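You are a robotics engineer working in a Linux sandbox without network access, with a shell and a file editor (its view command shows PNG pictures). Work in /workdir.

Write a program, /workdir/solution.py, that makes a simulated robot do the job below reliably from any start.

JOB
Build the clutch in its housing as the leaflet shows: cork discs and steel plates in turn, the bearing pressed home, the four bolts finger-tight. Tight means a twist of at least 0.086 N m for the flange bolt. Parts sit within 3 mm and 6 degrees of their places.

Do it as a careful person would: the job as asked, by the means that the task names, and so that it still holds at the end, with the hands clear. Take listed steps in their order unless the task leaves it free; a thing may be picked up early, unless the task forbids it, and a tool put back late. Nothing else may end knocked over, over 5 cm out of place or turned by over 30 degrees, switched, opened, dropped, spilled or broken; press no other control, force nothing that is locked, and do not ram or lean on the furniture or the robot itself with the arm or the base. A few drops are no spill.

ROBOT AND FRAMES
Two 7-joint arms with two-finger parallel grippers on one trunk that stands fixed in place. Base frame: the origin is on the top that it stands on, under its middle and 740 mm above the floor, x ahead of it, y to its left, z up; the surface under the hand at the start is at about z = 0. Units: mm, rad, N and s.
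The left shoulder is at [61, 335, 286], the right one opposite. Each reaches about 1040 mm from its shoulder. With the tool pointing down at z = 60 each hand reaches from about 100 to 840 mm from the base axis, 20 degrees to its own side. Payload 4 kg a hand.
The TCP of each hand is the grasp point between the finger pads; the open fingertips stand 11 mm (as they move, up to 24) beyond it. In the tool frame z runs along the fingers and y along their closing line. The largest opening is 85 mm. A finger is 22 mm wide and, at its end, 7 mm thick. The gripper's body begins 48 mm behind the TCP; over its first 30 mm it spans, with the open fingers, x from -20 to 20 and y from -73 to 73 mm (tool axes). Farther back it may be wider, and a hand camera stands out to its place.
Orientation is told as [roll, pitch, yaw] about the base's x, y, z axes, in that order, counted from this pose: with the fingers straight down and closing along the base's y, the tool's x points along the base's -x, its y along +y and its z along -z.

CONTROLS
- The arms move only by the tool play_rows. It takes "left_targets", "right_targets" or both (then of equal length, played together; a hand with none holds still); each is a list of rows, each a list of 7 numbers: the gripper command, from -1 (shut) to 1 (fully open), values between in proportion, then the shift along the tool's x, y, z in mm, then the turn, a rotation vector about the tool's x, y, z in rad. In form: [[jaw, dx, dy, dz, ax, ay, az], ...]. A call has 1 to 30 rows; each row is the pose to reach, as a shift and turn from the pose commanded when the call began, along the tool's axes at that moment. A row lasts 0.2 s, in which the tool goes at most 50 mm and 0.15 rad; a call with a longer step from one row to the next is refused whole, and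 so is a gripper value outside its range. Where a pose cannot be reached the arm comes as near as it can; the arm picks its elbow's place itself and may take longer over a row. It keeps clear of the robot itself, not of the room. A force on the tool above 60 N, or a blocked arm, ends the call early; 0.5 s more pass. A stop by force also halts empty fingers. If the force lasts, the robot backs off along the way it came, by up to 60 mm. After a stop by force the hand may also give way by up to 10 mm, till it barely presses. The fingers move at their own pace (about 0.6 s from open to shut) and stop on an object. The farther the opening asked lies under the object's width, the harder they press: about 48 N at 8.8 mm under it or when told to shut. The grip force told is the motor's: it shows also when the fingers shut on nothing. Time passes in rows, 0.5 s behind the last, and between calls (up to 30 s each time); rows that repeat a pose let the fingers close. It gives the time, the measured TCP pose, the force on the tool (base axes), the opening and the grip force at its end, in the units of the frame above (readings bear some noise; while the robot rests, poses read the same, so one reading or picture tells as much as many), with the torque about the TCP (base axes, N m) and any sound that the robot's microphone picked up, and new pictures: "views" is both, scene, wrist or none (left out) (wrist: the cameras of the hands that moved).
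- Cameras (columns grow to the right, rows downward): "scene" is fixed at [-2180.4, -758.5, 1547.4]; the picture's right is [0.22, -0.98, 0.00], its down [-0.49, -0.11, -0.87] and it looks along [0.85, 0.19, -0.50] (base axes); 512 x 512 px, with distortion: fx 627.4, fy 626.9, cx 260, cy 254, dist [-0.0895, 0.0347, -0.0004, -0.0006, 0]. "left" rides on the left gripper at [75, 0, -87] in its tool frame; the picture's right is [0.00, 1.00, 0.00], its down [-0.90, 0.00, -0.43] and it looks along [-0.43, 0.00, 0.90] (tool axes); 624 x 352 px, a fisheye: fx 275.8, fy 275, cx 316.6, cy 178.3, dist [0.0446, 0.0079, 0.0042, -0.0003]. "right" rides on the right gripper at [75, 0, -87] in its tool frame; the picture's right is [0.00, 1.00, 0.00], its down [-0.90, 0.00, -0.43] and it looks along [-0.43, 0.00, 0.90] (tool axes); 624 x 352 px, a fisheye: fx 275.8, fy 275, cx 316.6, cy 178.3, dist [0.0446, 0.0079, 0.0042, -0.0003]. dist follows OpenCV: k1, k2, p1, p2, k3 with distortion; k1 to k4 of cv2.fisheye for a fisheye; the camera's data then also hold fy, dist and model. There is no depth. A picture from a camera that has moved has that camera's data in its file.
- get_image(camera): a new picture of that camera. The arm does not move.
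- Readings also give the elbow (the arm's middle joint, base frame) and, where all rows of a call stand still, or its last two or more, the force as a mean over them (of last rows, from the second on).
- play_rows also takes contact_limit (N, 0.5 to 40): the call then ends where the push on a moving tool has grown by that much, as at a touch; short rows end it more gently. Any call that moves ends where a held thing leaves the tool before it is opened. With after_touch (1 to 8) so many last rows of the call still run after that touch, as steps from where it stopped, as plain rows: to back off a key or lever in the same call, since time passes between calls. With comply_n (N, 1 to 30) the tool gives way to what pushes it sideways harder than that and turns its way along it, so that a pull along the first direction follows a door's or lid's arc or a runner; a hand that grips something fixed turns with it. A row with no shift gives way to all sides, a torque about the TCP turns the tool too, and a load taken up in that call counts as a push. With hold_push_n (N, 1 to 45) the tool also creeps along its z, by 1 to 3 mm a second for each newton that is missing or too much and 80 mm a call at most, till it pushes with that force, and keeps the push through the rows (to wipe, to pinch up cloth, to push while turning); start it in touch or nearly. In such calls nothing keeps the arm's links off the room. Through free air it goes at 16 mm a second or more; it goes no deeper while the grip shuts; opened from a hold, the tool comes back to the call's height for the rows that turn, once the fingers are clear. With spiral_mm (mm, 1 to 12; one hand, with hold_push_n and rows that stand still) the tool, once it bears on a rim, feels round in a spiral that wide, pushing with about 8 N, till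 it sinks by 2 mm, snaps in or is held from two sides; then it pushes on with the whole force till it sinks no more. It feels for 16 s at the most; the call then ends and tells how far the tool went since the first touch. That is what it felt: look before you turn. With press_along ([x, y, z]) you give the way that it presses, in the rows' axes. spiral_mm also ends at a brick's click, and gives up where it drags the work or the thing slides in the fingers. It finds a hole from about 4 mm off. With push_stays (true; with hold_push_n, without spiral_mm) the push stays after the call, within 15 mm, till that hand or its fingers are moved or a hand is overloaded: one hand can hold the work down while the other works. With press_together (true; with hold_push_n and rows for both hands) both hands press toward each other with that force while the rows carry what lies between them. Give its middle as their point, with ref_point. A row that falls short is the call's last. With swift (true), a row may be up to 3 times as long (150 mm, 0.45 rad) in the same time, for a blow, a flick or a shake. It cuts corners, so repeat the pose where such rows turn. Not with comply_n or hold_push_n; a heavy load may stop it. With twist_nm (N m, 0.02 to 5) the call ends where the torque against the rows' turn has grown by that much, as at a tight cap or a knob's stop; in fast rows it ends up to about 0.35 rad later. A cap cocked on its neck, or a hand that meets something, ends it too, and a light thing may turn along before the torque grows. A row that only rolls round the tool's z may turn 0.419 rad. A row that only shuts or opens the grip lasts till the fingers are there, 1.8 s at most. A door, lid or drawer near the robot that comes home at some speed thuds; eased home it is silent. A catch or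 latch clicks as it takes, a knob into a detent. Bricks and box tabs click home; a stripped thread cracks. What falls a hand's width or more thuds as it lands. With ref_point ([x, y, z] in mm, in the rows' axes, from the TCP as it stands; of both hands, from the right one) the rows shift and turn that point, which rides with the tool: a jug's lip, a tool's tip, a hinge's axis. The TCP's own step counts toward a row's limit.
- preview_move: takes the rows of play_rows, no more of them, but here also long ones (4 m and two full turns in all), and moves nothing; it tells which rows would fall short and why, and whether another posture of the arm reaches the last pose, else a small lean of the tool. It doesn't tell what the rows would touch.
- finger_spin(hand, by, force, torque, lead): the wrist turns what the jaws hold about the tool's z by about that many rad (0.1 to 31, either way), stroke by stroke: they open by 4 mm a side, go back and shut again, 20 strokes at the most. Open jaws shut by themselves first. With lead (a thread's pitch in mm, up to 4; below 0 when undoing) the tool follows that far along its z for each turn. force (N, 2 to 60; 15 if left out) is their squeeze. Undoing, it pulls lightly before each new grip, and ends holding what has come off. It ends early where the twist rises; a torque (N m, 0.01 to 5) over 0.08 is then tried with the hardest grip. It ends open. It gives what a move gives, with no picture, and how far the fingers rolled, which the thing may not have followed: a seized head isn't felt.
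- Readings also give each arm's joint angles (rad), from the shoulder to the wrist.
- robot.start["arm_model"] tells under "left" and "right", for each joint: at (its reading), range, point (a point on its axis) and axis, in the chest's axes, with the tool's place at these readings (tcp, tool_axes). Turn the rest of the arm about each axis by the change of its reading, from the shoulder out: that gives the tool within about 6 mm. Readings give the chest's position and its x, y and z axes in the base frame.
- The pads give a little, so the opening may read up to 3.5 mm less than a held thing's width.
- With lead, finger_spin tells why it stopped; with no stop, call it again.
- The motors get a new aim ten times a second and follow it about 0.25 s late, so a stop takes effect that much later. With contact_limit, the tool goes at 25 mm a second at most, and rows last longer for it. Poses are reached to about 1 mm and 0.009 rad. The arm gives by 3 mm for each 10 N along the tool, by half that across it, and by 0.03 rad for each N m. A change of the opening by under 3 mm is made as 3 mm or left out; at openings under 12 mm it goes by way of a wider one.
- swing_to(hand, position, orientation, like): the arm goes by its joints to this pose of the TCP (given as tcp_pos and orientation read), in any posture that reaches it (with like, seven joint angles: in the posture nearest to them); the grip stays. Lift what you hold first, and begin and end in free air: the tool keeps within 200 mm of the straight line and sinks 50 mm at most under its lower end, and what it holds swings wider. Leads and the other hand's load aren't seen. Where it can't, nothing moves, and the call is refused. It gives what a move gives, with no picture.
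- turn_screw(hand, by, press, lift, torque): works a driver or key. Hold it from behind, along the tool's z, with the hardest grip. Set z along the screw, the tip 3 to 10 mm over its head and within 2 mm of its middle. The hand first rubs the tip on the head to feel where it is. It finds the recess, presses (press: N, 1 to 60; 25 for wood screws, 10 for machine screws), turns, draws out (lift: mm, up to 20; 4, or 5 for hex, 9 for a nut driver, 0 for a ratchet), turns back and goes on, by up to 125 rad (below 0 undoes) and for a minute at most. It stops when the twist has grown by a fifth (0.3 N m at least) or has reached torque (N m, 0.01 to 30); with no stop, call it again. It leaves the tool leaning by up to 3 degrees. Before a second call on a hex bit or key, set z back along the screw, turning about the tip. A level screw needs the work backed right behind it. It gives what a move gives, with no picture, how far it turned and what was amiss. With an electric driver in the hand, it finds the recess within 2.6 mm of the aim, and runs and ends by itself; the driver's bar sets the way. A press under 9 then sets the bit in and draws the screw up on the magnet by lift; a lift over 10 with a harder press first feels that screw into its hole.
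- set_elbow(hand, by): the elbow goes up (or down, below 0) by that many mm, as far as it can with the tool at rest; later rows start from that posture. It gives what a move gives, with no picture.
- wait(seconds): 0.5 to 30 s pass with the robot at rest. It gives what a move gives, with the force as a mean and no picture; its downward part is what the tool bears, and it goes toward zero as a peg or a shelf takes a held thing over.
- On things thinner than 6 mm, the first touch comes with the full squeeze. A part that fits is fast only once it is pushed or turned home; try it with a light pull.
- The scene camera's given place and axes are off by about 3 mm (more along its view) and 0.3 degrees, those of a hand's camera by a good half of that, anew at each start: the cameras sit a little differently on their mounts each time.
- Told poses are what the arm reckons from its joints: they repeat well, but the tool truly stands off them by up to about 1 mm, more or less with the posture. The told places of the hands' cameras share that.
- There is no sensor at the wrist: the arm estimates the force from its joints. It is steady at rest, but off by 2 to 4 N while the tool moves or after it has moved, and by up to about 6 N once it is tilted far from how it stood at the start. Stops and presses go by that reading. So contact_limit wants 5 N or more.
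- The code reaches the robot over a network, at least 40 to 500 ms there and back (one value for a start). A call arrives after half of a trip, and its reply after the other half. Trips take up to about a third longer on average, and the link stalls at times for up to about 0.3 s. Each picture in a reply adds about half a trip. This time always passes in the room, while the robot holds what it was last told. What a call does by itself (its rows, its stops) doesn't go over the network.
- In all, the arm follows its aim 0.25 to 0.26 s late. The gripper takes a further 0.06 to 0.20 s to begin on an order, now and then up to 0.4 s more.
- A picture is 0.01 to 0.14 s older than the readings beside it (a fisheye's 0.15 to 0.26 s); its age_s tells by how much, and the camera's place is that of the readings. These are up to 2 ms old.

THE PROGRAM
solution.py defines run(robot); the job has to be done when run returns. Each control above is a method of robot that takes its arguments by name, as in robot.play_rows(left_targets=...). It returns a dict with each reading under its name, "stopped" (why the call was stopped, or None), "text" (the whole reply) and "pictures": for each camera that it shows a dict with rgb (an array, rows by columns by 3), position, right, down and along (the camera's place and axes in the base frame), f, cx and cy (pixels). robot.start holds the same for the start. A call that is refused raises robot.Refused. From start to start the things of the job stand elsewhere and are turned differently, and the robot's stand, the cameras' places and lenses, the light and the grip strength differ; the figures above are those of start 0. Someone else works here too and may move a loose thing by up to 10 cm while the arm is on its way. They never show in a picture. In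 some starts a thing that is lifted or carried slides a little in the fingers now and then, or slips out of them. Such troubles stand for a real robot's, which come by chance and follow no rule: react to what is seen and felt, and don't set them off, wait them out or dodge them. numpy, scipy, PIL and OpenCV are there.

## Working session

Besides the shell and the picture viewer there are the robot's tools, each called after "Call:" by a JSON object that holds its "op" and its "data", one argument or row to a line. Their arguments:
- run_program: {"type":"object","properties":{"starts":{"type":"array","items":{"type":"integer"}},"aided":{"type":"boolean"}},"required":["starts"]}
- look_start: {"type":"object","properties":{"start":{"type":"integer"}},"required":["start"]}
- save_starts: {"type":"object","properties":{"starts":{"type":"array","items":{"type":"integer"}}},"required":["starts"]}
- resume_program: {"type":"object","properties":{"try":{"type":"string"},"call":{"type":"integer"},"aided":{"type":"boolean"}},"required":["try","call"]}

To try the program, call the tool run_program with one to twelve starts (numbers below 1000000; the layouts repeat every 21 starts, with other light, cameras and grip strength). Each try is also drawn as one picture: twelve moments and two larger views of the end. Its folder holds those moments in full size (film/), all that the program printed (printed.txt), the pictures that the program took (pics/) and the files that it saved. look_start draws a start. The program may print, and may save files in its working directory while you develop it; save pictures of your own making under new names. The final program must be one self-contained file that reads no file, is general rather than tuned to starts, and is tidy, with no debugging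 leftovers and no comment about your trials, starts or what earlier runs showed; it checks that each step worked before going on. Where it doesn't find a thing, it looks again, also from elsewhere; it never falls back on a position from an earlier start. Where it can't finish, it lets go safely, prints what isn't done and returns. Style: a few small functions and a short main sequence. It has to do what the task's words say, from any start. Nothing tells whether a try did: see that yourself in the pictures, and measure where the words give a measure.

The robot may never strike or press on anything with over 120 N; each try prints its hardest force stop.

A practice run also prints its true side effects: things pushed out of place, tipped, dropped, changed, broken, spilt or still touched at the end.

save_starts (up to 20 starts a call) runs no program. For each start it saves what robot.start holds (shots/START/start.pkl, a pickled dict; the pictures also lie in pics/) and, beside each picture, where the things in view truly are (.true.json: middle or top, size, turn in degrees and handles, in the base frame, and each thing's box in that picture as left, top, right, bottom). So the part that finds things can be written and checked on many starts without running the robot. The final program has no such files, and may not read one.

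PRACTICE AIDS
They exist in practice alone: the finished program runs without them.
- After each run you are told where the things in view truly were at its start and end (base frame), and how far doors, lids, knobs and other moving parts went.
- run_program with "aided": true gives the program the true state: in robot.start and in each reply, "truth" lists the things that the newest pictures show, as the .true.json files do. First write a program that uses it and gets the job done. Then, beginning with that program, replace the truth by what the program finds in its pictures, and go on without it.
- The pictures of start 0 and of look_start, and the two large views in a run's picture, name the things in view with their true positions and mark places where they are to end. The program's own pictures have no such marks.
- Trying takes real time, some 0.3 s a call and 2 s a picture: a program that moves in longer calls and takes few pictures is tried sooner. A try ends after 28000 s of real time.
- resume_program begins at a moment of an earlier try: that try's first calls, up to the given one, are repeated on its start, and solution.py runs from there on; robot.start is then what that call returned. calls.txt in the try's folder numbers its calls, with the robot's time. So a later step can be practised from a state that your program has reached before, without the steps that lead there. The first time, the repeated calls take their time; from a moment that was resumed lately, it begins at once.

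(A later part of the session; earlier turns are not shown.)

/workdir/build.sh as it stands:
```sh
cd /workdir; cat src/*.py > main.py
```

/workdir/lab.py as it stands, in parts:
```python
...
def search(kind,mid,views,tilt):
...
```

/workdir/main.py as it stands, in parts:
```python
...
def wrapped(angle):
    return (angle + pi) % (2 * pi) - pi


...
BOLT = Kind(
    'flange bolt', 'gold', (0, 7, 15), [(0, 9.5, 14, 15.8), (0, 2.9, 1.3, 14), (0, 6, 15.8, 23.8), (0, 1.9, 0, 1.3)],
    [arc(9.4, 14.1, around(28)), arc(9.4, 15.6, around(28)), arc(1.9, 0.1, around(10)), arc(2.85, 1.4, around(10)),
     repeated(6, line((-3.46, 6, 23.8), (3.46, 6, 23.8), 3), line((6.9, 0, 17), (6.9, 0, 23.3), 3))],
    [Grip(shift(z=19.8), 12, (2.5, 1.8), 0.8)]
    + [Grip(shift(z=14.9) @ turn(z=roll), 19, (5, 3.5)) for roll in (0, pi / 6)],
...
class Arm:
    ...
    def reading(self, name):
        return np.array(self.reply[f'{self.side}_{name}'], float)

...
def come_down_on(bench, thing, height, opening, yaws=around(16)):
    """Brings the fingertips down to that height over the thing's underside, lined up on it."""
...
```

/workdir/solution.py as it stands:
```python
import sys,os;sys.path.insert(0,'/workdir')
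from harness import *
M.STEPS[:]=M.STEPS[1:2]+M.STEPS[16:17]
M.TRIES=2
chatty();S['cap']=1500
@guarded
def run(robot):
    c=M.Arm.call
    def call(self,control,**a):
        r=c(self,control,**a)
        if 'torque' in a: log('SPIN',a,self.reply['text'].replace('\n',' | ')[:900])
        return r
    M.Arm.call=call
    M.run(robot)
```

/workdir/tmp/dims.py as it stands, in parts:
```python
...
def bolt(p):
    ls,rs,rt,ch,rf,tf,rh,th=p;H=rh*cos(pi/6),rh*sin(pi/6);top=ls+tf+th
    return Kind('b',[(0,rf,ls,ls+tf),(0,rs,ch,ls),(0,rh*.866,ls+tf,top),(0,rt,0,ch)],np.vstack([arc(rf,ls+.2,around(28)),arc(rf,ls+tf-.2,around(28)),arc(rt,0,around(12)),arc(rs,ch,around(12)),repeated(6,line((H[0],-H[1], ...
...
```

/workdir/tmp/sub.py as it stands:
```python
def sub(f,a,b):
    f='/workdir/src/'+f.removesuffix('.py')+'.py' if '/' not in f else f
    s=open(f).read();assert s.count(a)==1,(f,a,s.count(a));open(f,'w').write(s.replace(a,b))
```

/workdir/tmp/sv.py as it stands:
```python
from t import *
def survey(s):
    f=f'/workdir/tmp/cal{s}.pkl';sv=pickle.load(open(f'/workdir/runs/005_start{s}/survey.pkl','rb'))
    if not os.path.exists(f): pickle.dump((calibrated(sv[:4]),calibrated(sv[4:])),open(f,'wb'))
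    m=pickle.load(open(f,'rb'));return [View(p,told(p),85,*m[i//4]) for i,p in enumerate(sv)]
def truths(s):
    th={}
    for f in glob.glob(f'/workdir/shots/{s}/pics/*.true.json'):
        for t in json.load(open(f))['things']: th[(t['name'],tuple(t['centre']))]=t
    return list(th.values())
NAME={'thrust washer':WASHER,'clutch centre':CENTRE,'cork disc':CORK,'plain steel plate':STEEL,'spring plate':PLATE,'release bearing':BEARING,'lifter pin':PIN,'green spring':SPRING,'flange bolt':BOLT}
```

```bash
cd /workdir; for s in 349 337 352; do echo "### $s"; grep -a 'SPIN' runs/033_start$s/log.txt | sed -n '4,6p' | python3 -c "
import sys,re
for l in sys.stdin:
    print([p.strip() for p in l.split('|') if not p.strip().startswith('left') and 'joint' not in p and 'elbow' not in p and 'chest' not in p])
"; done; grep -a "torque asked" runs/033_start349/log.txt | grep -a -v SPIN | head -3; cat runs/033_start349/calls.txt | tail -n 30 | cut -c1-200
```

```text
### 349
["[482] SPIN {'hand': 'right', 'by': 12, 'lead': 1.0, 'torque': 0.17} clock: 481.6", 'right_tcp_pos: [293.0, 17.6, 119.5]', 'right_orientation: [0.004, -0.002, 2.663]', 'right_force: [1.5, 3.0, -1.4]', 'right_mean force: [1.35, 2.98, -1.39]', 'right_moment: [-0.25, -0.09, -0.19]', 'right_grip_width: 18.8', 'right_grip_force: 0.1', 'fingers rolled: 1.239', 'strokes: 3', 'stopped: the twist at the wrist rose to the torque asked f']
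["[502] SPIN {'hand': 'right', 'by': 12, 'lead': 1.0, 'torque': 0.17} clock: 502.4", 'right_tcp_pos: [293.9, 18.4, 120.0]', 'right_orientation: [0.0, -0.005, -1.523]', 'right_force: [0.7, 1.3, 0.7]', 'right_mean force: [0.79, 1.4, 0.66]', 'right_moment: [-0.19, -0.08, 0.02]', 'right_grip_width: 20.8', 'right_grip_force: 0.0', 'fingers rolled: 0.559', 'strokes: 2', 'stopped: the twist at the wrist rose to the torque asked for']
["[517] SPIN {'hand': 'right', 'by': 12, 'lead': 1.0, 'torque': 0.17} clock: 517.0", 'right_tcp_pos: [294.0, 17.8, 119.6]', 'right_orientation: [0.009, 0.002, -2.545]', 'right_force: [-0.2, 1.8, -1.0]', 'right_mean force: [-0.3, 1.9, -1.02]', 'right_moment: [-0.06, -0.24, 0.03]', 'right_grip_width: 20.8', 'right_grip_force: 0.0', 'fingers rolled: 0.419', 'strokes: 2', 'stopped: the twist at the wrist rose to the torque asked f']
### 337
["[580] SPIN {'hand': 'right', 'by': 12, 'lead': 1.0, 'torque': 0.17} clock: 580.5", 'right_tcp_pos: [294.0, 17.1, 120.5]', 'right_orientation: [-0.004, -0.007, 2.934]', 'right_force: [-1.2, -0.2, -0.6]', 'right_mean force: [-1.27, 0.2, -0.63]', 'right_moment: [-0.24, -0.13, 0.04]', 'right_grip_width: 20.9', 'right_grip_force: 0.0', 'head pan, tilt: [0.0, 1.096]', 'fingers rolled: 2.251', 'strokes: 3', 'stopped: the twi']
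["[596] SPIN {'hand': 'right', 'by': 12, 'lead': 1.0, 'torque': 0.17} clock: 595.8", 'right_tcp_pos: [294.0, 17.3, 120.2]', 'right_orientation: [-0.009, 0.002, -2.309]', 'right_force: [1.5, 2.0, 0.2]', 'right_mean force: [1.47, 1.96, 0.37]', 'right_moment: [-0.35, 0.4, 0.08]', 'right_grip_width: 20.0', 'right_grip_force: 0.1', 'head pan, tilt: [0.0, 1.096]', 'fingers rolled: 0.192', 'strokes: 2', 'stopped: the twist at']
["[610] SPIN {'hand': 'right', 'by': 12, 'lead': 1.0, 'torque': 0.17} clock: 609.5", 'right_tcp_pos: [294.0, 16.8, 120.3]', 'right_orientation: [-0.007, 0.002, -2.299]', 'right_force: [-0.2, -0.3, 0.8]', 'right_mean force: [-0.28, -0.34, 0.68]', 'right_moment: [-0.12, -0.01, 0.08]', 'right_grip_width: 20.0', 'right_grip_force: 0.0', 'head pan, tilt: [0.0, 1.096]', 'fingers rolled: 0.209', 'strokes: 2', 'stopped: the twis']
### 352
["[487] SPIN {'hand': 'right', 'by': 12, 'lead': 1.0, 'torque': 0.17} clock: 486.8", 'right_tcp_pos: [292.7, -82.7, 121.0]', 'right_orientation: [-0.003, -0.005, 2.74]', 'right_force: [0.2, 1.7, 0.7]', 'right_mean force: [-0.05, 1.72, 0.52]', 'right_moment: [-0.22, -0.11, 0.0]', 'right_grip_width: 21.1', 'right_grip_force: 0.0', 'fingers rolled: 2.112', 'strokes: 3', 'stopped: the twist at the wrist rose to the torque ask']
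["[502] SPIN {'hand': 'right', 'by': 12, 'lead': 1.0, 'torque': 0.17} clock: 501.6", 'right_tcp_pos: [294.4, -82.6, 120.6]', 'right_orientation: [0.002, 0.002, -2.487]', 'right_force: [-0.9, 1.1, 0.7]', 'right_mean force: [-0.91, 0.97, 0.56]', 'right_moment: [-0.09, -0.09, -0.02]', 'right_grip_width: 19.2', 'right_grip_force: 0.0', 'fingers rolled: 0.035', 'strokes: 2', 'stopped: the twist at the wrist rose to the torque as']
[482]    ! right the twist at the wrist rose to the torque asked for [] p [293.   17.6 119.5] F [ 1.5  3.  -1.4] w 18.8
[502]    ! right the twist at the wrist rose to the torque asked for [] p [293.9  18.4 120. ] F [0.7 1.3 0.7] w 20.8
[517]    ! right the twist at the wrist rose to the torque asked for [] p [294.   17.8 119.6] F [-0.2  1.8 -1. ] w 20.8
192 537.0 s play_rows
193 550.3 s finger_spin
194 552.0 s play_rows
195 553.5 s play_rows
196 554.9 s play_rows
197 556.0 s play_rows
198 556.2 s get_image
199 557.9 s play_rows
200 559.1 s play_rows
201 560.2 s play_rows
202 561.3 s play_rows
203 562.8 s play_rows
204 576.9 s finger_spin
205 578.6 s play_rows
206 592.4 s finger_spin
207 594.1 s play_rows
208 607.5 s finger_spin
209 609.3 s play_rows
210 623.0 s finger_spin
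211 624.7 s play_rows
212 638.2 s finger_spin
213 639.9 s play_rows
214 653.5 s finger_spin
215 655.3 s play_rows
216 668.0 s finger_spin
217 669.9 s play_rows
218 671.0 s play_rows
219 684.8 s finger_spin
220 686.5 s play_rows
221 688.0 s play_rows
```

```bash
cd /workdir; for s in 349 337 352; do echo "### $s"; grep -a 'SPIN' runs/033_start$s/log.txt | python3 -c "
import sys,re,math
o=[]
for l in sys.stdin:
    if 'stopped: the tw' in l:
        y=float(re.search(r'right_orientation: \[[^,]*,[^,]*, ([-\d.]+)',l).group(1));o.append((round(y%(math.pi/3),3),float(re.search(r'fingers rolled: ([-\d.]+)',l).group(1))))
print(o)
"; done
cat tmp/sub.py; grep -n "finger_spin\|rolled\|orientation" tmp/fake.py tmp/smoke.py
```

```text
### 349
[(0.569, 1.239), (0.571, 0.559), (0.597, 0.419), (0.601, 0.524), (0.567, 0.559), (0.563, 0.559), (0.571, 0.559), (0.577, 0.541), (0.569, 0.559), (0.562, 0.559), (0.577, 0.541), (0.601, 0.524), (0.565, 0.489)]
### 337
[(0.84, 2.251), (0.833, 0.192), (0.843, 0.209), (0.835, 0.209), (0.835, 0.209), (0.831, 0.209), (0.845, 0.192), (0.835, 0.209), (0.843, 0.192), (0.829, 0.192), (0.824, 0.209), (0.845, 0.192), (0.847, 0.209)]
### 352
[(0.646, 2.112), (0.655, 0.035)]
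def sub(f,a,b):
    f='/workdir/src/'+f.removesuffix('.py')+'.py' if '/' not in f else f
    s=open(f).read();assert s.count(a)==1,(f,a,s.count(a));open(f,'w').write(s.replace(a,b))
tmp/fake.py:8:        s.st=dict(s.st);s.st[side+'_tcp_pos']=T[:3,3];s.st[side+'_orientation']=Rotation.from_matrix((T@DOWN)[:3,:3]).as_euler('xyz');s.st[side+'_joint angles']=q;s.st['stopped']=None;s.st['text']='';s.arm[side].reply=s.st;s.n+=1;return s.st
tmp/fake.py:14:    def swing_to(s,hand,position,orientation,like):
tmp/fake.py:15:        T=shift(*position);T[:3,:3]=Rotation.from_euler('xyz',orientation).as_matrix();s.st['clock']+=3;return s.set(hand,T@DOWN,np.array(like))
tmp/smoke.py:7:def fs(**k): r.st=dict(r.st,text='torque asked');S['k']=S.get('k',0)+1;r.st['fingers rolled']=12*(S['k']%4>0);r.st[k['hand']+'_tcp_pos']=np.array(r.st[k['hand']+'_tcp_pos'])-[0,0,6];return r.st
tmp/smoke.py:8:r.finger_spin=fs
```

```bash
cd /workdir/tmp; python3 - <<'EOF'
from sub import sub
sub('h_job','''    """Spins the bolt down until the fingers can turn it no farther with well over the twist that is asked."""
    arm = come_down_on(bench, bolt, 17.8, 21)
    on_head, stalled = inv(bolt.pose) @ arm.pose, False
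''','''    """Spins the bolt down until twice the twist that is asked stops the fingers on its flats at the same angle again."""
    arm = come_down_on(bench, bolt, 17.8, 21)
    on_head, stops, stalled = inv(bolt.pose) @ arm.pose, [], False
''')
sub('h_job','''        stalled = 'torque asked' in arm.reply['text'] and rolled < 0.15
        if stalled:
''','''        stops = stops + [arm.reading('orientation')[2]] if 'torque asked' in arm.reply['text'] else []
        stalled = len(stops) > 1 and rolled < 1.3 and abs(wrapped(BOLT.folds * (stops[-1] - stops[-2]))) < 0.5
        if stalled:
''')
sub('h_job','''    """Spins the bolt down until twice the twist that is asked stops the fingers on its flats at the same angle again."""''','''    """Spins the bolt down until well over the twist that is asked stops its flats twice at the same angle."""''')
EOF
cd ..; sh build.sh; awk 'length>120' main.py; cat tmp/smoke.py; sed -n '/^def tighten/,/^def lies_free/p' main.py
```

```text
# runs the whole program on a kinematic stand-in with recorded pictures; only catches plain errors
from v import *
from fake import Fake
import main as M,traceback
R='017_start1';b0,looks,tr=world(R);ev=[r for r in pickle.load(open('ev.pkl','rb')) if r[1]==R and r[3]]
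r=Fake(1);S={}
def fs(**k): r.st=dict(r.st,text='torque asked');S['k']=S.get('k',0)+1;r.st['fingers rolled']=12*(S['k']%4>0);r.st[k['hand']+'_tcp_pos']=np.array(r.st[k['hand']+'_tcp_pos'])-[0,0,6];return r.st
r.finger_spin=fs
pr=r.play_rows
def play(**k):
    o=pr(**k);o['text']='heard: snap' if k.get('hold_push_n',0)>20 else '';return o
r.play_rows=play
M.Arm.picture=lambda a:b0.views[0].picture
M.calibrated=lambda p:b0.views[0].optics
sv=M.Bench.survey
def survey(s,w):
    s.top,s.leaflet,s.leaflet_half=b0.top,b0.leaflet,b0.leaflet_half;sv(s,w);s.views=b0.views
M.Bench.survey=survey
la=M.Bench.look_at
def look_at(s,p,*a):
    la(s,p,*a);c=min(looks,key=lambda l:gap(l[1],p))
    return [V(R,n) for n in (c[2] if gap(p,b0.housing.middle)>40 else (13,14))]
M.Bench.look_at=look_at
hh=M.Arm.holds;M.Arm.holds=property(lambda a:hh.fget(a) or True)
for n in ('in_fingers','over_seat'):
    def w(*a,f=getattr(M,n)): f(*a);return a[0]
    setattr(M,n,w)
f0=M.clutch_as_seen
def cs(*a,**k): f0(*a,**k);return np.eye(4)
M.clutch_as_seen=cs
pu=M.pick_up
def pick(b,t,*a):
    f,l=M.fit,M.likeness;M.fit=lambda t,*a,**k:Thing(t.kind,t.pose,1);M.likeness=lambda *a:1
    try: return pu(b,t,*a)
    finally: M.fit,M.likeness=f,l
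M.pick_up=pick
seen=set();M.STEPS[:]=[s for s in STEPS if not(s.kind in seen or seen.add(s.kind)) and s.kind is not PIN];M.TRIES=2
exec(open('/workdir/tmp/smoke_extra.py').read())
M.run(r)
def tighten(bench, bolt):
    """Spins the bolt down until well over the twist that is asked stops its flats twice at the same angle."""
    arm = come_down_on(bench, bolt, 17.8, 21)
    on_head, stops, stalled = inv(bolt.pose) @ arm.pose, [], False
    for _ in range(8):
        arm.call(arm.robot.finger_spin, hand=arm.side, by=12, lead=THREAD, torque=0.17)
        if 'hold nothing' in arm.reply['text']:
            break
        rolled = abs(arm.reply['fingers rolled'])
        bolt.pose[2, 3] = max(BOLT_TIGHT, bolt.pose[2, 3] - THREAD * rolled / (2 * pi))
        stops = stops + [arm.reading('orientation')[2]] if 'torque asked' in arm.reply['text'] else []
        stalled = len(stops) > 1 and rolled < 1.3 and abs(wrapped(BOLT.folds * (stops[-1] - stops[-2]))) < 0.5
        if stalled:
            break
        arm.reach(bolt.pose @ on_head, 4, within=0.6)
    arm.move(shift(z=35) @ arm.pose, 12)
    return stalled and bolt.pose[2, 3] < BOLT_TIGHT + 2


def lies_free(bench, step):
```

```bash
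cd /workdir/tmp; timeout 500 python3 smoke.py 2>&1 | tail -n 3; cd ..; cp main.py solution.py; cp main.py old/main_034.py
```

```text
The clutch is built.
```

Call:
{"op": "run_program", "data": {
  "starts": [1050,1054,1055,1056,1057,1058,1060,1062,1064,1063,1066,1051]
}}

```text
start 1050: the program ran to its end; ended at 2250 s after 1203 calls; force stops 0; side effects: none; picture: runs/034_start1050/film.png
truly, at the start (base frame, mm): thrust washer middle [368.0, 175.0, 18.0], turned -90.0 degrees; clutch centre middle [370.0, -248.0, 27.0], turned -97.0 degrees; cork disc middle [196.0, -85.0, 14.0], turned -78.0 degrees; plain steel plate middle [205.0, -411.0, 13.0], turned -82.0 degrees; cork disc middle [196.0, 65.0, 14.0], turned -60.0 degrees; plain steel plate middle [207.0, -561.0, 13.0], turned -68.0 degrees; cork disc middle [346.0, -85.0, 14.0], turned -42.0 degrees; plain steel plate middle [355.0, -409.0, 13.0], turned -54.0 degrees; cork disc middle [346.0, 65.0, 14.0], turned -24.0 degrees; spring plate middle [93.0, -513.0, 9.0], turned -134.0 degrees; lifter pin middle [198.0, -561.0, 7.0], turned 105.0 degrees; green spring middle [287.0, 243.0, 12.0], turned 49.0 degrees; green spring middle [245.0, 239.0, 12.0], turned 136.0 degrees; green spring middle [81.0, -45.0, 12.0], turned -151.0 degrees; green spring middle [-10.0, 204.0, 12.0], turned -14.0 degrees; release bearing middle [433.0, -705.0, 5.0], turned -156.0 degrees
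truly, at the end (base frame, mm): clutch centre middle [226.0, -250.0, 65.0], turned -90.0 degrees; cork disc middle [226.0, -250.0, 54.0], turned -90.0 degrees; cork disc middle [226.0, -251.0, 59.0], turned 45.0 degrees; cork disc middle [226.0, -250.0, 44.0], turned 44.0 degrees; cork disc middle [226.0, -250.0, 49.0], turned 44.0 degrees; spring plate middle [225.0, -250.0, 70.0], turned 90.0 degrees; lifter pin middle [225.0, -250.0, 81.0], turned -102.0 degrees; green spring middle [208.0, -233.0, 81.0], turned 4.0 degrees; green spring middle [208.0, -268.0, 81.0], turned -125.0 degrees; green spring middle [243.0, -232.0, 81.0], turned -68.0 degrees; green spring middle [243.0, -268.0, 81.0], turned 24.0 degrees; release bearing middle [225.0, -250.0, 76.0], turned 162.0 degrees; flange bolt middle [302.0, -730.0, 10.0], turned 151.0 degrees; flange bolt middle [245.0, -725.0, 10.0], turned 29.0 degrees; flange bolt middle [581.0, -528.0, 10.0], turned 113.0 degrees; flange bolt middle [250.0, -252.0, 81.0], turned 161.0 degrees
Trying again: the flange bolt slipped out
Not done: flange bolt, flange bolt, flange bolt, flange bolt.

start 1054: the program ran to its end; ended at 3508 s after 1535 calls; force stops 0; side effects: none; picture: runs/034_start1054/film.png
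truly, at the start (base frame, mm): thrust washer middle [418.0, 525.0, 18.0], turned -90.0 degrees; clutch centre middle [453.0, 90.0, 27.0], turned -77.0 degrees; cork disc middle [246.0, 265.0, 14.0], turned -78.0 degrees; plain steel plate middle [246.0, -65.0, 13.0], turned -83.0 degrees; cork disc middle [246.0, 415.0, 14.0], turned -60.0 degrees; plain steel plate middle [246.0, -215.0, 13.0], turned -69.0 degrees; cork disc middle [396.0, 265.0, 14.0], turned -42.0 degrees; plain steel plate middle [396.0, -65.0, 13.0], turned -55.0 degrees; cork disc middle [396.0, 415.0, 14.0], turned -24.0 degrees; spring plate middle [397.0, -87.0, 23.0], turned 100.0 degrees; lifter pin middle [291.0, -422.0, 9.0], turned 14.0 degrees; green spring middle [520.0, 584.0, 12.0], turned -69.0 degrees; green spring middle [370.0, 626.0, 12.0], turned 30.0 degrees; green spring middle [82.0, 427.0, 12.0], turned 32.0 degrees; green spring middle [127.0, 405.0, 12.0], turned 150.0 degrees; release bearing middle [496.0, -199.0, 5.0], turned 145.0 degrees
truly, at the end (base frame, mm): cork disc middle [276.0, 100.0, 59.0], turned -135.0 degrees; spring plate middle [276.0, 100.0, 69.0], turned -91.0 degrees; lifter pin middle [276.0, 100.0, 81.0], turned 54.0 degrees; green spring middle [293.0, 117.0, 80.0], turned -159.0 degrees; green spring middle [293.0, 82.0, 80.0], turned 37.0 degrees; green spring middle [259.0, 82.0, 80.0], turned 4.0 degrees; green spring middle [259.0, 117.0, 80.0], turned 141.0 degrees; release bearing middle [276.0, 100.0, 76.0], turned -144.0 degrees; flange bolt middle [294.0, 117.0, 90.0], turned -122.0 degrees; flange bolt middle [293.0, 82.0, 90.0], turned -13.0 degrees; flange bolt middle [258.0, 83.0, 90.0], turned 166.0 degrees; flange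 bolt middle [259.0, 118.0, 90.0], turned -118.0 degrees; plate rest middle [321.0, -138.0, 6.0], turned -90.0 degrees; disc rest middle [322.0, 336.0, 6.0], turned -90.0 degrees; bolt board middle [306.0, -325.0, 10.0], turned 0.0 degrees; leaflet middle [642.0, 186.0, 133.0], turned -89.0 degrees
Trying again: the spring slipped out
Trying again: the right arm fell short
The clutch is built.

start 1055: the program ran to its end; ended at 3441 s after 1646 calls; force stops 0; side effects: none; picture: runs/034_start1055/film.png
truly, at the start (base frame, mm): thrust washer middle [390.0, 541.0, 18.0], turned -96.0 degrees; clutch centre middle [468.0, 86.0, 27.0], turned 84.0 degrees; cork disc middle [246.0, 265.0, 14.0], turned -78.0 degrees; plain steel plate middle [246.0, -65.0, 13.0], turned -83.0 degrees; cork disc middle [246.0, 415.0, 14.0], turned -60.0 degrees; plain steel plate middle [246.0, -215.0, 13.0], turned -69.0 degrees; cork disc middle [396.0, 265.0, 14.0], turned -42.0 degrees; plain steel plate middle [396.0, -65.0, 13.0], turned -55.0 degrees; cork disc middle [396.0, 415.0, 14.0], turned -24.0 degrees; spring plate middle [374.0, -76.0, 23.0], turned -108.0 degrees; lifter pin middle [274.0, -101.0, 23.0], turned -53.0 degrees; green spring middle [295.0, 555.0, 20.0], turned -174.0 degrees; green spring middle [126.0, 558.0, 12.0], turned 1.0 degrees; green spring middle [535.0, 361.0, 12.0], turned -102.0 degrees; green spring middle [203.0, 656.0, 12.0], turned -152.0 degrees; release bearing middle [514.0, -264.0, 5.0], turned -163.0 degrees
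truly, at the end (base frame, mm): cork disc middle [276.0, 100.0, 59.0], turned -135.0 degrees; spring plate middle [276.0, 100.0, 69.0], turned 179.0 degrees; lifter pin middle [275.0, 100.0, 81.0], turned -57.0 degrees; green spring middle [259.0, 117.0, 80.0], turned 41.0 degrees; green spring middle [259.0, 83.0, 80.0], turned -46.0 degrees; green spring middle [293.0, 117.0, 80.0], turned 95.0 degrees; release bearing middle [276.0, 100.0, 76.0], turned -152.0 degrees; flange bolt middle [293.0, 117.0, 90.0], turned 0.0 degrees; flange bolt middle [258.0, 83.0, 90.0], turned -152.0 degrees; flange bolt middle [293.0, 83.0, 90.0], turned 173.0 degrees; flange bolt middle [259.0, 118.0, 90.0], turned -83.0 degrees; plate rest middle [321.0, -171.0, 6.0], turned -90.0 degrees; disc rest middle [321.0, 338.0, 6.0], turned -90.0 degrees; bolt board middle [306.0, -326.0, 10.0], turned 0.0 degrees; leaflet middle [679.0, 105.0, 133.0], turned -89.0 degrees; peg board middle [297.0, 551.0, 8.0], turned 174.0 degrees
Trying again: the lifter pin slipped out
The clutch is built.

start 1056: the program ran to its end; ended at 3622 s after 1511 calls; force stops 0; side effects: none; picture: runs/034_start1056/film.png
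truly, at the start (base frame, mm): thrust washer middle [418.0, 325.0, 18.0], turned -90.0 degrees; clutch centre middle [424.0, -112.0, 27.0], turned -81.0 degrees; cork disc middle [246.0, 65.0, 14.0], turned -78.0 degrees; plain steel plate middle [245.0, -266.0, 13.0], turned -86.0 degrees; cork disc middle [246.0, 215.0, 14.0], turned -60.0 degrees; plain steel plate middle [238.0, -416.0, 13.0], turned -72.0 degrees; cork disc middle [396.0, 65.0, 14.0], turned -42.0 degrees; plain steel plate middle [395.0, -274.0, 13.0], turned -58.0 degrees; cork disc middle [396.0, 215.0, 14.0], turned -24.0 degrees; spring plate middle [336.0, -392.0, 22.0], turned 112.0 degrees; lifter pin middle [252.0, -329.0, 9.0], turned -150.0 degrees; green spring middle [148.0, 390.0, 12.0], turned 50.0 degrees; green spring middle [409.0, 401.0, 12.0], turned -80.0 degrees; green spring middle [87.0, 250.0, 12.0], turned 156.0 degrees; green spring middle [611.0, 152.0, 12.0], turned -125.0 degrees; release bearing middle [513.0, -555.0, 5.0], turned 115.0 degrees
truly, at the end (base frame, mm): cork disc middle [276.0, -100.0, 59.0], turned -90.0 degrees; spring plate middle [276.0, -100.0, 69.0], turned 90.0 degrees; lifter pin middle [276.0, -100.0, 81.0], turned 102.0 degrees; green spring middle [293.0, -83.0, 80.0], turned 162.0 degrees; green spring middle [259.0, -84.0, 80.0], turned -23.0 degrees; green spring middle [293.0, -117.0, 80.0], turned 94.0 degrees; release bearing middle [276.0, -100.0, 76.0], turned 171.0 degrees; flange bolt middle [293.0, -83.0, 90.0], turned -85.0 degrees; flange bolt middle [293.0, -117.0, 90.0], turned 121.0 degrees; flange bolt middle [259.0, -117.0, 90.0], turned -157.0 degrees; flange bolt middle [259.0, -83.0, 90.0], turned 98.0 degrees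; plate rest middle [317.0, -339.0, 6.0], turned -93.0 degrees; disc rest middle [321.0, 138.0, 6.0], turned -90.0 degrees; leaflet middle [634.0, -98.0, 133.0], turned -86.0 degrees; bolt board middle [306.0, -525.0, 10.0], turned 0.0 degrees
Trying again: the spring plate is no longer there
Trying again: the flange bolt slipped out
Trying again: the flange bolt slipped out
The clutch is built.

start 1057: the program ran to its end; ended at 3188 s after 1435 calls; force stops 0; side effects: none; picture: runs/034_start1057/film.png
truly, at the start (base frame, mm): thrust washer middle [418.0, 125.0, 18.0], turned -90.0 degrees; clutch centre middle [440.0, -311.0, 27.0], turned -90.0 degrees; cork disc middle [246.0, -135.0, 14.0], turned -78.0 degrees; plain steel plate middle [246.0, -465.0, 13.0], turned -83.0 degrees; cork disc middle [246.0, 15.0, 14.0], turned -60.0 degrees; plain steel plate middle [246.0, -615.0, 13.0], turned -69.0 degrees; cork disc middle [396.0, -135.0, 14.0], turned -42.0 degrees; plain steel plate middle [396.0, -465.0, 13.0], turned -55.0 degrees; cork disc middle [396.0, 15.0, 14.0], turned -24.0 degrees; spring plate middle [280.0, -472.0, 23.0], turned -143.0 degrees; lifter pin middle [391.0, -374.0, 9.0], turned -107.0 degrees; green spring middle [161.0, 218.0, 12.0], turned -55.0 degrees; green spring middle [506.0, 131.0, 12.0], turned -113.0 degrees; green spring middle [88.0, -47.0, 12.0], turned 37.0 degrees; green spring middle [548.0, 32.0, 12.0], turned 149.0 degrees; release bearing middle [73.0, -687.0, 5.0], turned -55.0 degrees
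truly, at the end (base frame, mm): cork disc middle [276.0, -300.0, 59.0], turned 0.0 degrees; spring plate middle [276.0, -300.0, 69.0], turned 0.0 degrees; lifter pin middle [276.0, -300.0, 81.0], turned 32.0 degrees; green spring middle [293.0, -283.0, 80.0], turned -123.0 degrees; green spring middle [258.0, -283.0, 80.0], turned -175.0 degrees; green spring middle [293.0, -317.0, 80.0], turned 135.0 degrees; green spring middle [259.0, -317.0, 80.0], turned 149.0 degrees; release bearing middle [276.0, -300.0, 76.0], turned 97.0 degrees; flange bolt middle [293.0, -283.0, 90.0], turned -46.0 degrees; flange bolt middle [259.0, -283.0, 90.0], turned -99.0 degrees; flange bolt middle [293.0, -317.0, 90.0], turned 127.0 degrees; flange bolt middle [259.0, -317.0, 90.0], turned -129.0 degrees; disc rest middle [321.0, -62.0, 6.0], turned -90.0 degrees; plate rest middle [321.0, -538.0, 6.0], turned -90.0 degrees; bolt board middle [306.0, -725.0, 10.0], turned 0.0 degrees; peg board middle [324.0, 125.0, 8.0], turned 180.0 degrees
The clutch is built.

start 1058: the program ran to its end; ended at 3380 s after 1448 calls; force stops 0; side effects: none; picture: runs/034_start1058/film.png
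truly, at the start (base frame, mm): thrust washer middle [399.0, 230.0, 18.0], turned -92.0 degrees; clutch centre middle [422.0, -208.0, 27.0], turned -76.0 degrees; cork disc middle [246.0, -35.0, 14.0], turned -78.0 degrees; plain steel plate middle [250.0, -365.0, 13.0], turned -86.0 degrees; cork disc middle [246.0, 115.0, 14.0], turned -60.0 degrees; plain steel plate middle [241.0, -515.0, 13.0], turned -72.0 degrees; cork disc middle [396.0, -35.0, 14.0], turned -42.0 degrees; plain steel plate middle [399.0, -373.0, 13.0], turned -58.0 degrees; cork disc middle [396.0, 115.0, 14.0], turned -24.0 degrees; spring plate middle [435.0, -485.0, 20.0], turned -101.0 degrees; lifter pin middle [518.0, -326.0, 9.0], turned 66.0 degrees; green spring middle [316.0, 364.0, 12.0], turned 125.0 degrees; green spring middle [339.0, 322.0, 12.0], turned -43.0 degrees; green spring middle [77.0, 90.0, 12.0], turned 14.0 degrees; green spring middle [460.0, 232.0, 8.0], turned 88.0 degrees; release bearing middle [508.0, -383.0, 5.0], turned -8.0 degrees
truly, at the end (base frame, mm): clutch centre middle [276.0, -200.0, 65.0], turned -90.0 degrees; cork disc middle [276.0, -200.0, 59.0], turned 180.0 degrees; spring plate middle [276.0, -200.0, 69.0], turned -90.0 degrees; lifter pin middle [276.0, -200.0, 81.0], turned 21.0 degrees; green spring middle [259.0, -183.0, 80.0], turned -167.0 degrees; green spring middle [292.0, -182.0, 80.0], turned -79.0 degrees; green spring middle [259.0, -217.0, 80.0], turned -9.0 degrees; green spring middle [293.0, -217.0, 80.0], turned -109.0 degrees; release bearing middle [276.0, -200.0, 76.0], turned -6.0 degrees; flange bolt middle [293.0, -217.0, 90.0], turned 135.0 degrees; flange bolt middle [259.0, -217.0, 90.0], turned 168.0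 degrees; flange bolt middle [259.0, -183.0, 90.0], turned -43.0 degrees; flange bolt middle [293.0, -183.0, 90.0], turned 25.0 degrees; disc rest middle [321.0, 38.0, 6.0], turned -90.0 degrees; plate rest middle [322.0, -439.0, 6.0], turned -94.0 degrees; peg board middle [304.0, 233.0, 8.0], turned 178.0 degrees
The clutch is built.

start 1060: the program ran to its end; ended at 3202 s after 1400 calls; force stops 0; side effects: none; picture: runs/034_start1060/film.png
truly, at the start (base frame, mm): thrust washer middle [504.0, 147.0, 18.0], turned -90.0 degrees; clutch centre middle [444.0, -309.0, 27.0], turned -76.0 degrees; cork disc middle [246.0, -135.0, 14.0], turned -78.0 degrees; plain steel plate middle [234.0, -463.0, 13.0], turned -87.0 degrees; cork disc middle [246.0, 15.0, 14.0], turned -60.0 degrees; plain steel plate middle [224.0, -612.0, 13.0], turned -73.0 degrees; cork disc middle [396.0, -135.0, 14.0], turned -42.0 degrees; plain steel plate middle [383.0, -473.0, 13.0], turned -59.0 degrees; cork disc middle [396.0, 15.0, 14.0], turned -24.0 degrees; spring plate middle [404.0, -613.0, 21.0], turned 99.0 degrees; lifter pin middle [295.0, -413.0, 15.0], turned 138.0 degrees; green spring middle [135.0, 79.0, 12.0], turned 64.0 degrees; green spring middle [204.0, 206.0, 12.0], turned -82.0 degrees; green spring middle [573.0, -71.0, 12.0], turned 146.0 degrees; green spring middle [61.0, 95.0, 12.0], turned 32.0 degrees; release bearing middle [484.0, -424.0, 5.0], turned -79.0 degrees
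truly, at the end (base frame, mm): clutch centre middle [276.0, -300.0, 65.0], turned -91.0 degrees; cork disc middle [277.0, -300.0, 59.0], turned -90.0 degrees; spring plate middle [276.0, -300.0, 69.0], turned 180.0 degrees; lifter pin middle [276.0, -300.0, 81.0], turned -142.0 degrees; green spring middle [293.0, -283.0, 80.0], turned 134.0 degrees; green spring middle [259.0, -317.0, 80.0], turned 105.0 degrees; green spring middle [294.0, -317.0, 80.0], turned 108.0 degrees; green spring middle [259.0, -282.0, 80.0], turned -36.0 degrees; release bearing middle [276.0, -300.0, 76.0], turned -33.0 degrees; flange bolt middle [259.0, -282.0, 90.0], turned 8.0 degrees; flange bolt middle [293.0, -283.0, 90.0], turned 96.0 degrees; flange bolt middle [258.0, -317.0, 90.0], turned 164.0 degrees; flange bolt middle [293.0, -318.0, 90.0], turned 170.0 degrees; disc rest middle [321.0, -62.0, 6.0], turned -90.0 degrees; plate rest middle [304.0, -541.0, 6.0], turned -94.0 degrees; blue ringed silver gear middle [286.0, 840.0, 6.0], turned 163.0 degrees
The clutch is built.

start 1062: the program ran to its end; ended at 3066 s after 1393 calls; force stops 0; side effects: none; picture: runs/034_start1062/film.png
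truly, at the start (base frame, mm): thrust washer middle [418.0, 325.0, 18.0], turned -90.0 degrees; clutch centre middle [452.0, -103.0, 27.0], turned -82.0 degrees; cork disc middle [246.0, 65.0, 14.0], turned -78.0 degrees; plain steel plate middle [252.0, -257.0, 13.0], turned -84.0 degrees; cork disc middle [246.0, 215.0, 14.0], turned -60.0 degrees; plain steel plate middle [250.0, -407.0, 13.0], turned -70.0 degrees; cork disc middle [396.0, 65.0, 14.0], turned -42.0 degrees; plain steel plate middle [402.0, -258.0, 13.0], turned -56.0 degrees; cork disc middle [396.0, 215.0, 14.0], turned -24.0 degrees; spring plate middle [278.0, -300.0, 23.0], turned 161.0 degrees; lifter pin middle [532.0, -346.0, 9.0], turned -21.0 degrees; green spring middle [474.0, 373.0, 12.0], turned -178.0 degrees; green spring middle [311.0, 431.0, 12.0], turned 76.0 degrees; green spring middle [509.0, 252.0, 12.0], turned -82.0 degrees; green spring middle [322.0, 485.0, 12.0], turned 124.0 degrees; release bearing middle [532.0, -449.0, 5.0], turned -129.0 degrees
truly, at the end (base frame, mm): clutch centre middle [276.0, -100.0, 65.0], turned -89.0 degrees; cork disc middle [276.0, -100.0, 59.0], turned -180.0 degrees; spring plate middle [276.0, -100.0, 69.0], turned -89.0 degrees; lifter pin middle [276.0, -100.0, 81.0], turned 5.0 degrees; green spring middle [293.0, -117.0, 80.0], turned 66.0 degrees; green spring middle [293.0, -82.0, 80.0], turned -64.0 degrees; green spring middle [259.0, -83.0, 80.0], turned -149.0 degrees; green spring middle [259.0, -117.0, 80.0], turned -71.0 degrees; release bearing middle [276.0, -100.0, 76.0], turned -86.0 degrees; flange bolt middle [293.0, -83.0, 90.0], turned -129.0 degrees; flange bolt middle [258.0, -83.0, 90.0], turned 8.0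 degrees; flange bolt middle [259.0, -118.0, 90.0], turned -59.0 degrees; flange bolt middle [293.0, -117.0, 90.0], turned 165.0 degrees; disc rest middle [321.0, 135.0, 6.0], turned -90.0 degrees; plate rest middle [327.0, -327.0, 6.0], turned -91.0 degrees; bolt board middle [306.0, -525.0, 10.0], turned 0.0 degrees
Trying again: the spring plate is no longer there
Trying again: the right arm fell short
The clutch is built.

start 1064: the program ran to its end; ended at 2887 s after 1352 calls; force stops 0; side effects: none; picture: runs/034_start1064/film.png
truly, at the start (base frame, mm): thrust washer middle [418.0, 125.0, 18.0], turned -90.0 degrees; clutch centre middle [467.0, -311.0, 27.0], turned -86.0 degrees; cork disc middle [246.0, -135.0, 14.0], turned -78.0 degrees; plain steel plate middle [246.0, -465.0, 13.0], turned -83.0 degrees; cork disc middle [246.0, 15.0, 14.0], turned -60.0 degrees; plain steel plate middle [246.0, -615.0, 13.0], turned -69.0 degrees; cork disc middle [396.0, -135.0, 14.0], turned -42.0 degrees; plain steel plate middle [396.0, -465.0, 13.0], turned -55.0 degrees; cork disc middle [396.0, 15.0, 14.0], turned -24.0 degrees; spring plate middle [169.0, -501.0, 17.0], turned 128.0 degrees; lifter pin middle [479.0, -413.0, 9.0], turned 155.0 degrees; green spring middle [53.0, -67.0, 12.0], turned 0.0 degrees; green spring middle [530.0, 30.0, 12.0], turned -45.0 degrees; green spring middle [269.0, 208.0, 12.0], turned 137.0 degrees; green spring middle [31.0, 98.0, 12.0], turned 15.0 degrees; release bearing middle [269.0, -827.0, 5.0], turned -44.0 degrees
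truly, at the end (base frame, mm): clutch centre middle [276.0, -300.0, 65.0], turned -91.0 degrees; cork disc middle [276.0, -300.0, 59.0], turned -90.0 degrees; spring plate middle [276.0, -300.0, 69.0], turned -90.0 degrees; lifter pin middle [276.0, -300.0, 81.0], turned -147.0 degrees; green spring middle [293.0, -282.0, 80.0], turned 111.0 degrees; green spring middle [259.0, -283.0, 80.0], turned -19.0 degrees; green spring middle [259.0, -317.0, 80.0], turned 159.0 degrees; green spring middle [294.0, -317.0, 80.0], turned 15.0 degrees; release bearing middle [276.0, -300.0, 76.0], turned -28.0 degrees; flange bolt middle [293.0, -318.0, 90.0], turned 113.0 degrees; flange bolt middle [259.0, -282.0, 90.0], turned -24.0 degrees; flange bolt middle [258.0, -317.0, 90.0], turned 169.0 degrees; flange bolt middle [294.0, -283.0, 90.0], turned 54.0 degrees; disc rest middle [321.0, -62.0, 6.0], turned -90.0 degrees; plate rest middle [321.0, -535.0, 6.0], turned -90.0 degrees; peg board middle [324.0, 125.0, 8.0], turned 180.0 degrees
Trying again: the spring plate slipped out
Trying again: the steel plate slipped out
The clutch is built.

start 1063: the program ran to its end; ended at 3892 s after 1613 calls; force stops 0; side effects: none; picture: runs/034_start1063/film.png
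truly, at the start (base frame, mm): thrust washer middle [418.0, 425.0, 18.0], turned -90.0 degrees; clutch centre middle [484.0, 0.0, 27.0], turned -81.0 degrees; cork disc middle [246.0, 165.0, 14.0], turned -78.0 degrees; plain steel plate middle [271.0, -163.0, 13.0], turned -84.0 degrees; cork disc middle [246.0, 315.0, 14.0], turned -60.0 degrees; plain steel plate middle [269.0, -313.0, 13.0], turned -70.0 degrees; cork disc middle [396.0, 165.0, 14.0], turned -42.0 degrees; plain steel plate middle [421.0, -165.0, 13.0], turned -56.0 degrees; cork disc middle [396.0, 315.0, 14.0], turned -24.0 degrees; spring plate middle [292.0, -225.0, 23.0], turned -55.0 degrees; lifter pin middle [570.0, -250.0, 9.0], turned 70.0 degrees; green spring middle [262.0, 480.0, 12.0], turned 19.0 degrees; green spring middle [226.0, 541.0, 12.0], turned 88.0 degrees; green spring middle [180.0, 469.0, 12.0], turned -68.0 degrees; green spring middle [515.0, 269.0, 12.0], turned -133.0 degrees; release bearing middle [540.0, -441.0, 5.0], turned -6.0 degrees
truly, at the end (base frame, mm): cork disc middle [276.0, 0.0, 59.0], turned 0.0 degrees; spring plate middle [276.0, 0.0, 69.0], turned -90.0 degrees; lifter pin middle [276.0, 0.0, 81.0], turned -139.0 degrees; green spring middle [293.0, 18.0, 80.0], turned -88.0 degrees; green spring middle [259.0, -17.0, 80.0], turned 150.0 degrees; green spring middle [259.0, 17.0, 80.0], turned -131.0 degrees; release bearing middle [276.0, 0.0, 76.0], turned 82.0 degrees; flange bolt middle [293.0, 17.0, 90.0], turned -17.0 degrees; flange bolt middle [259.0, 17.0, 90.0], turned 58.0 degrees; flange bolt middle [259.0, -17.0, 90.0], turned -173.0 degrees; flange bolt middle [293.0, -17.0, 90.0], turned 14.0 degrees; plate rest middle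 [345.0, -237.0, 6.0], turned -91.0 degrees; disc rest middle [322.0, 242.0, 6.0], turned -90.0 degrees; bolt board middle [313.0, -425.0, 10.0], turned -2.0 degrees; leaflet middle [670.0, 18.0, 133.0], turned -91.0 degrees
Trying again: the lifter pin is no longer there
Trying again: the spring slipped out
Trying again: the spring slipped out
Trying again: the flange bolt slipped out
The clutch is built.

start 1066: the program ran to its end; ended at 3240 s after 1429 calls; force stops 0; side effects: none; picture: runs/034_start1066/film.png
truly, at the start (base frame, mm): thrust washer middle [418.0, 325.0, 18.0], turned -90.0 degrees; clutch centre middle [428.0, -109.0, 27.0], turned -72.0 degrees; cork disc middle [246.0, 65.0, 14.0], turned -78.0 degrees; plain steel plate middle [266.0, -265.0, 13.0], turned -84.0 degrees; cork disc middle [246.0, 215.0, 14.0], turned -60.0 degrees; plain steel plate middle [264.0, -415.0, 13.0], turned -70.0 degrees; cork disc middle [396.0, 65.0, 14.0], turned -42.0 degrees; plain steel plate middle [416.0, -268.0, 13.0], turned -56.0 degrees; cork disc middle [396.0, 215.0, 14.0], turned -24.0 degrees; spring plate middle [283.0, -322.0, 23.0], turned -167.0 degrees; lifter pin middle [443.0, -325.0, 21.0], turned 152.0 degrees; green spring middle [627.0, 204.0, 12.0], turned -153.0 degrees; green spring middle [283.0, 381.0, 12.0], turned 88.0 degrees; green spring middle [515.0, 314.0, 12.0], turned -146.0 degrees; green spring middle [275.0, 334.0, 20.0], turned 162.0 degrees; release bearing middle [466.0, -587.0, 5.0], turned -11.0 degrees
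truly, at the end (base frame, mm): cork disc middle [276.0, -100.0, 59.0], turned -180.0 degrees; cork disc middle [276.0, -100.0, 54.0], turned -90.0 degrees; spring plate middle [276.0, -100.0, 69.0], turned 179.0 degrees; lifter pin middle [276.0, -100.0, 81.0], turned 12.0 degrees; green spring middle [293.0, -84.0, 80.0], turned -154.0 degrees; green spring middle [258.0, -116.0, 80.0], turned -19.0 degrees; green spring middle [259.0, -83.0, 80.0], turned -105.0 degrees; green spring middle [293.0, -117.0, 80.0], turned 16.0 degrees; release bearing middle [276.0, -100.0, 76.0], turned 39.0 degrees; flange bolt middle [258.0, -117.0, 90.0], turned 123.0 degrees; flange bolt middle [293.0, -118.0, 90.0], turned -167.0 degrees; flange bolt middle [259.0, -82.0, 90.0], turned -108.0 degrees; flange bolt middle [294.0, -83.0, 90.0], turned -106.0 degrees; disc rest middle [321.0, 138.0, 6.0], turned -90.0 degrees; plate rest middle [341.0, -335.0, 6.0], turned -91.0 degrees; peg board middle [325.0, 326.0, 8.0], turned -180.0 degrees
The clutch is built.

start 1051: the program ran to its end; ended at 3072 s after 1348 calls; force stops 0; side effects: none; picture: runs/034_start1051/film.png
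truly, at the start (base frame, mm): thrust washer middle [418.0, 425.0, 18.0], turned -90.0 degrees; clutch centre middle [435.0, -23.0, 27.0], turned -90.0 degrees; cork disc middle [246.0, 165.0, 14.0], turned -78.0 degrees; plain steel plate middle [244.0, -168.0, 13.0], turned -83.0 degrees; cork disc middle [246.0, 315.0, 14.0], turned -60.0 degrees; plain steel plate middle [243.0, -318.0, 13.0], turned -69.0 degrees; cork disc middle [396.0, 165.0, 14.0], turned -42.0 degrees; plain steel plate middle [394.0, -169.0, 13.0], turned -55.0 degrees; cork disc middle [396.0, 315.0, 14.0], turned -24.0 degrees; spring plate middle [137.0, -152.0, 9.0], turned 92.0 degrees; lifter pin middle [252.0, -182.0, 7.0], turned 44.0 degrees; green spring middle [212.0, 513.0, 12.0], turned 142.0 degrees; green spring middle [501.0, 287.0, 12.0], turned 88.0 degrees; green spring middle [585.0, 388.0, 12.0], turned -111.0 degrees; green spring middle [351.0, 496.0, 12.0], turned -172.0 degrees; release bearing middle [540.0, -216.0, 5.0], turned 41.0 degrees
truly, at the end (base frame, mm): clutch centre middle [276.0, 0.0, 65.0], turned -91.0 degrees; cork disc middle [276.0, 0.0, 59.0], turned -180.0 degrees; spring plate middle [276.0, 0.0, 69.0], turned 179.0 degrees; lifter pin middle [276.0, 0.0, 81.0], turned -167.0 degrees; green spring middle [259.0, -17.0, 80.0], turned -12.0 degrees; green spring middle [293.0, -17.0, 80.0], turned -6.0 degrees; green spring middle [293.0, 17.0, 80.0], turned -112.0 degrees; green spring middle [259.0, 17.0, 80.0], turned 81.0 degrees; release bearing middle [276.0, 0.0, 76.0], turned 126.0 degrees; flange bolt middle [259.0, 18.0, 90.0], turned -84.0 degrees; flange bolt middle [294.0, 17.0, 90.0], turned -99.0 degrees; flange bolt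 middle [293.0, -18.0, 90.0], turned -142.0 degrees; flange bolt middle [258.0, -17.0, 90.0], turned -146.0 degrees; plate rest middle [319.0, -241.0, 6.0], turned -90.0 degrees; disc rest middle [321.0, 238.0, 6.0], turned -90.0 degrees; bolt board middle [306.0, -425.0, 10.0], turned 0.0 degrees
Trying again: the spring plate slipped out
Trying again: the spring is no longer there
The clutch is built.
```

```bash
cd /workdir; ls runs/034_start1050 runs/034_start1050/film; ls runs/034_start1050/pics | wc -l; ls runs/034_start1050/pics | tail -n 8; grep -c . runs/034_start1050/calls.txt; du -sh runs/034_start1050
```

```text
runs/034_start1050:
calls.txt
film
film.png
pics
printed.txt
solution.py

runs/034_start1050/film:
00_0s.png
01_60s.png
02_142s.png
03_228s.png
04_355s.png
05_542s.png
06_743s.png
07_979s.png
08_1207s.png
09_1484s.png
10_1836s.png
11_2250s.png
466
967_right.json
967_right.png
973_right.json
973_right.png
984_right.json
984_right.png
990_right.json
990_right.png
1198
76M	runs/034_start1050
```

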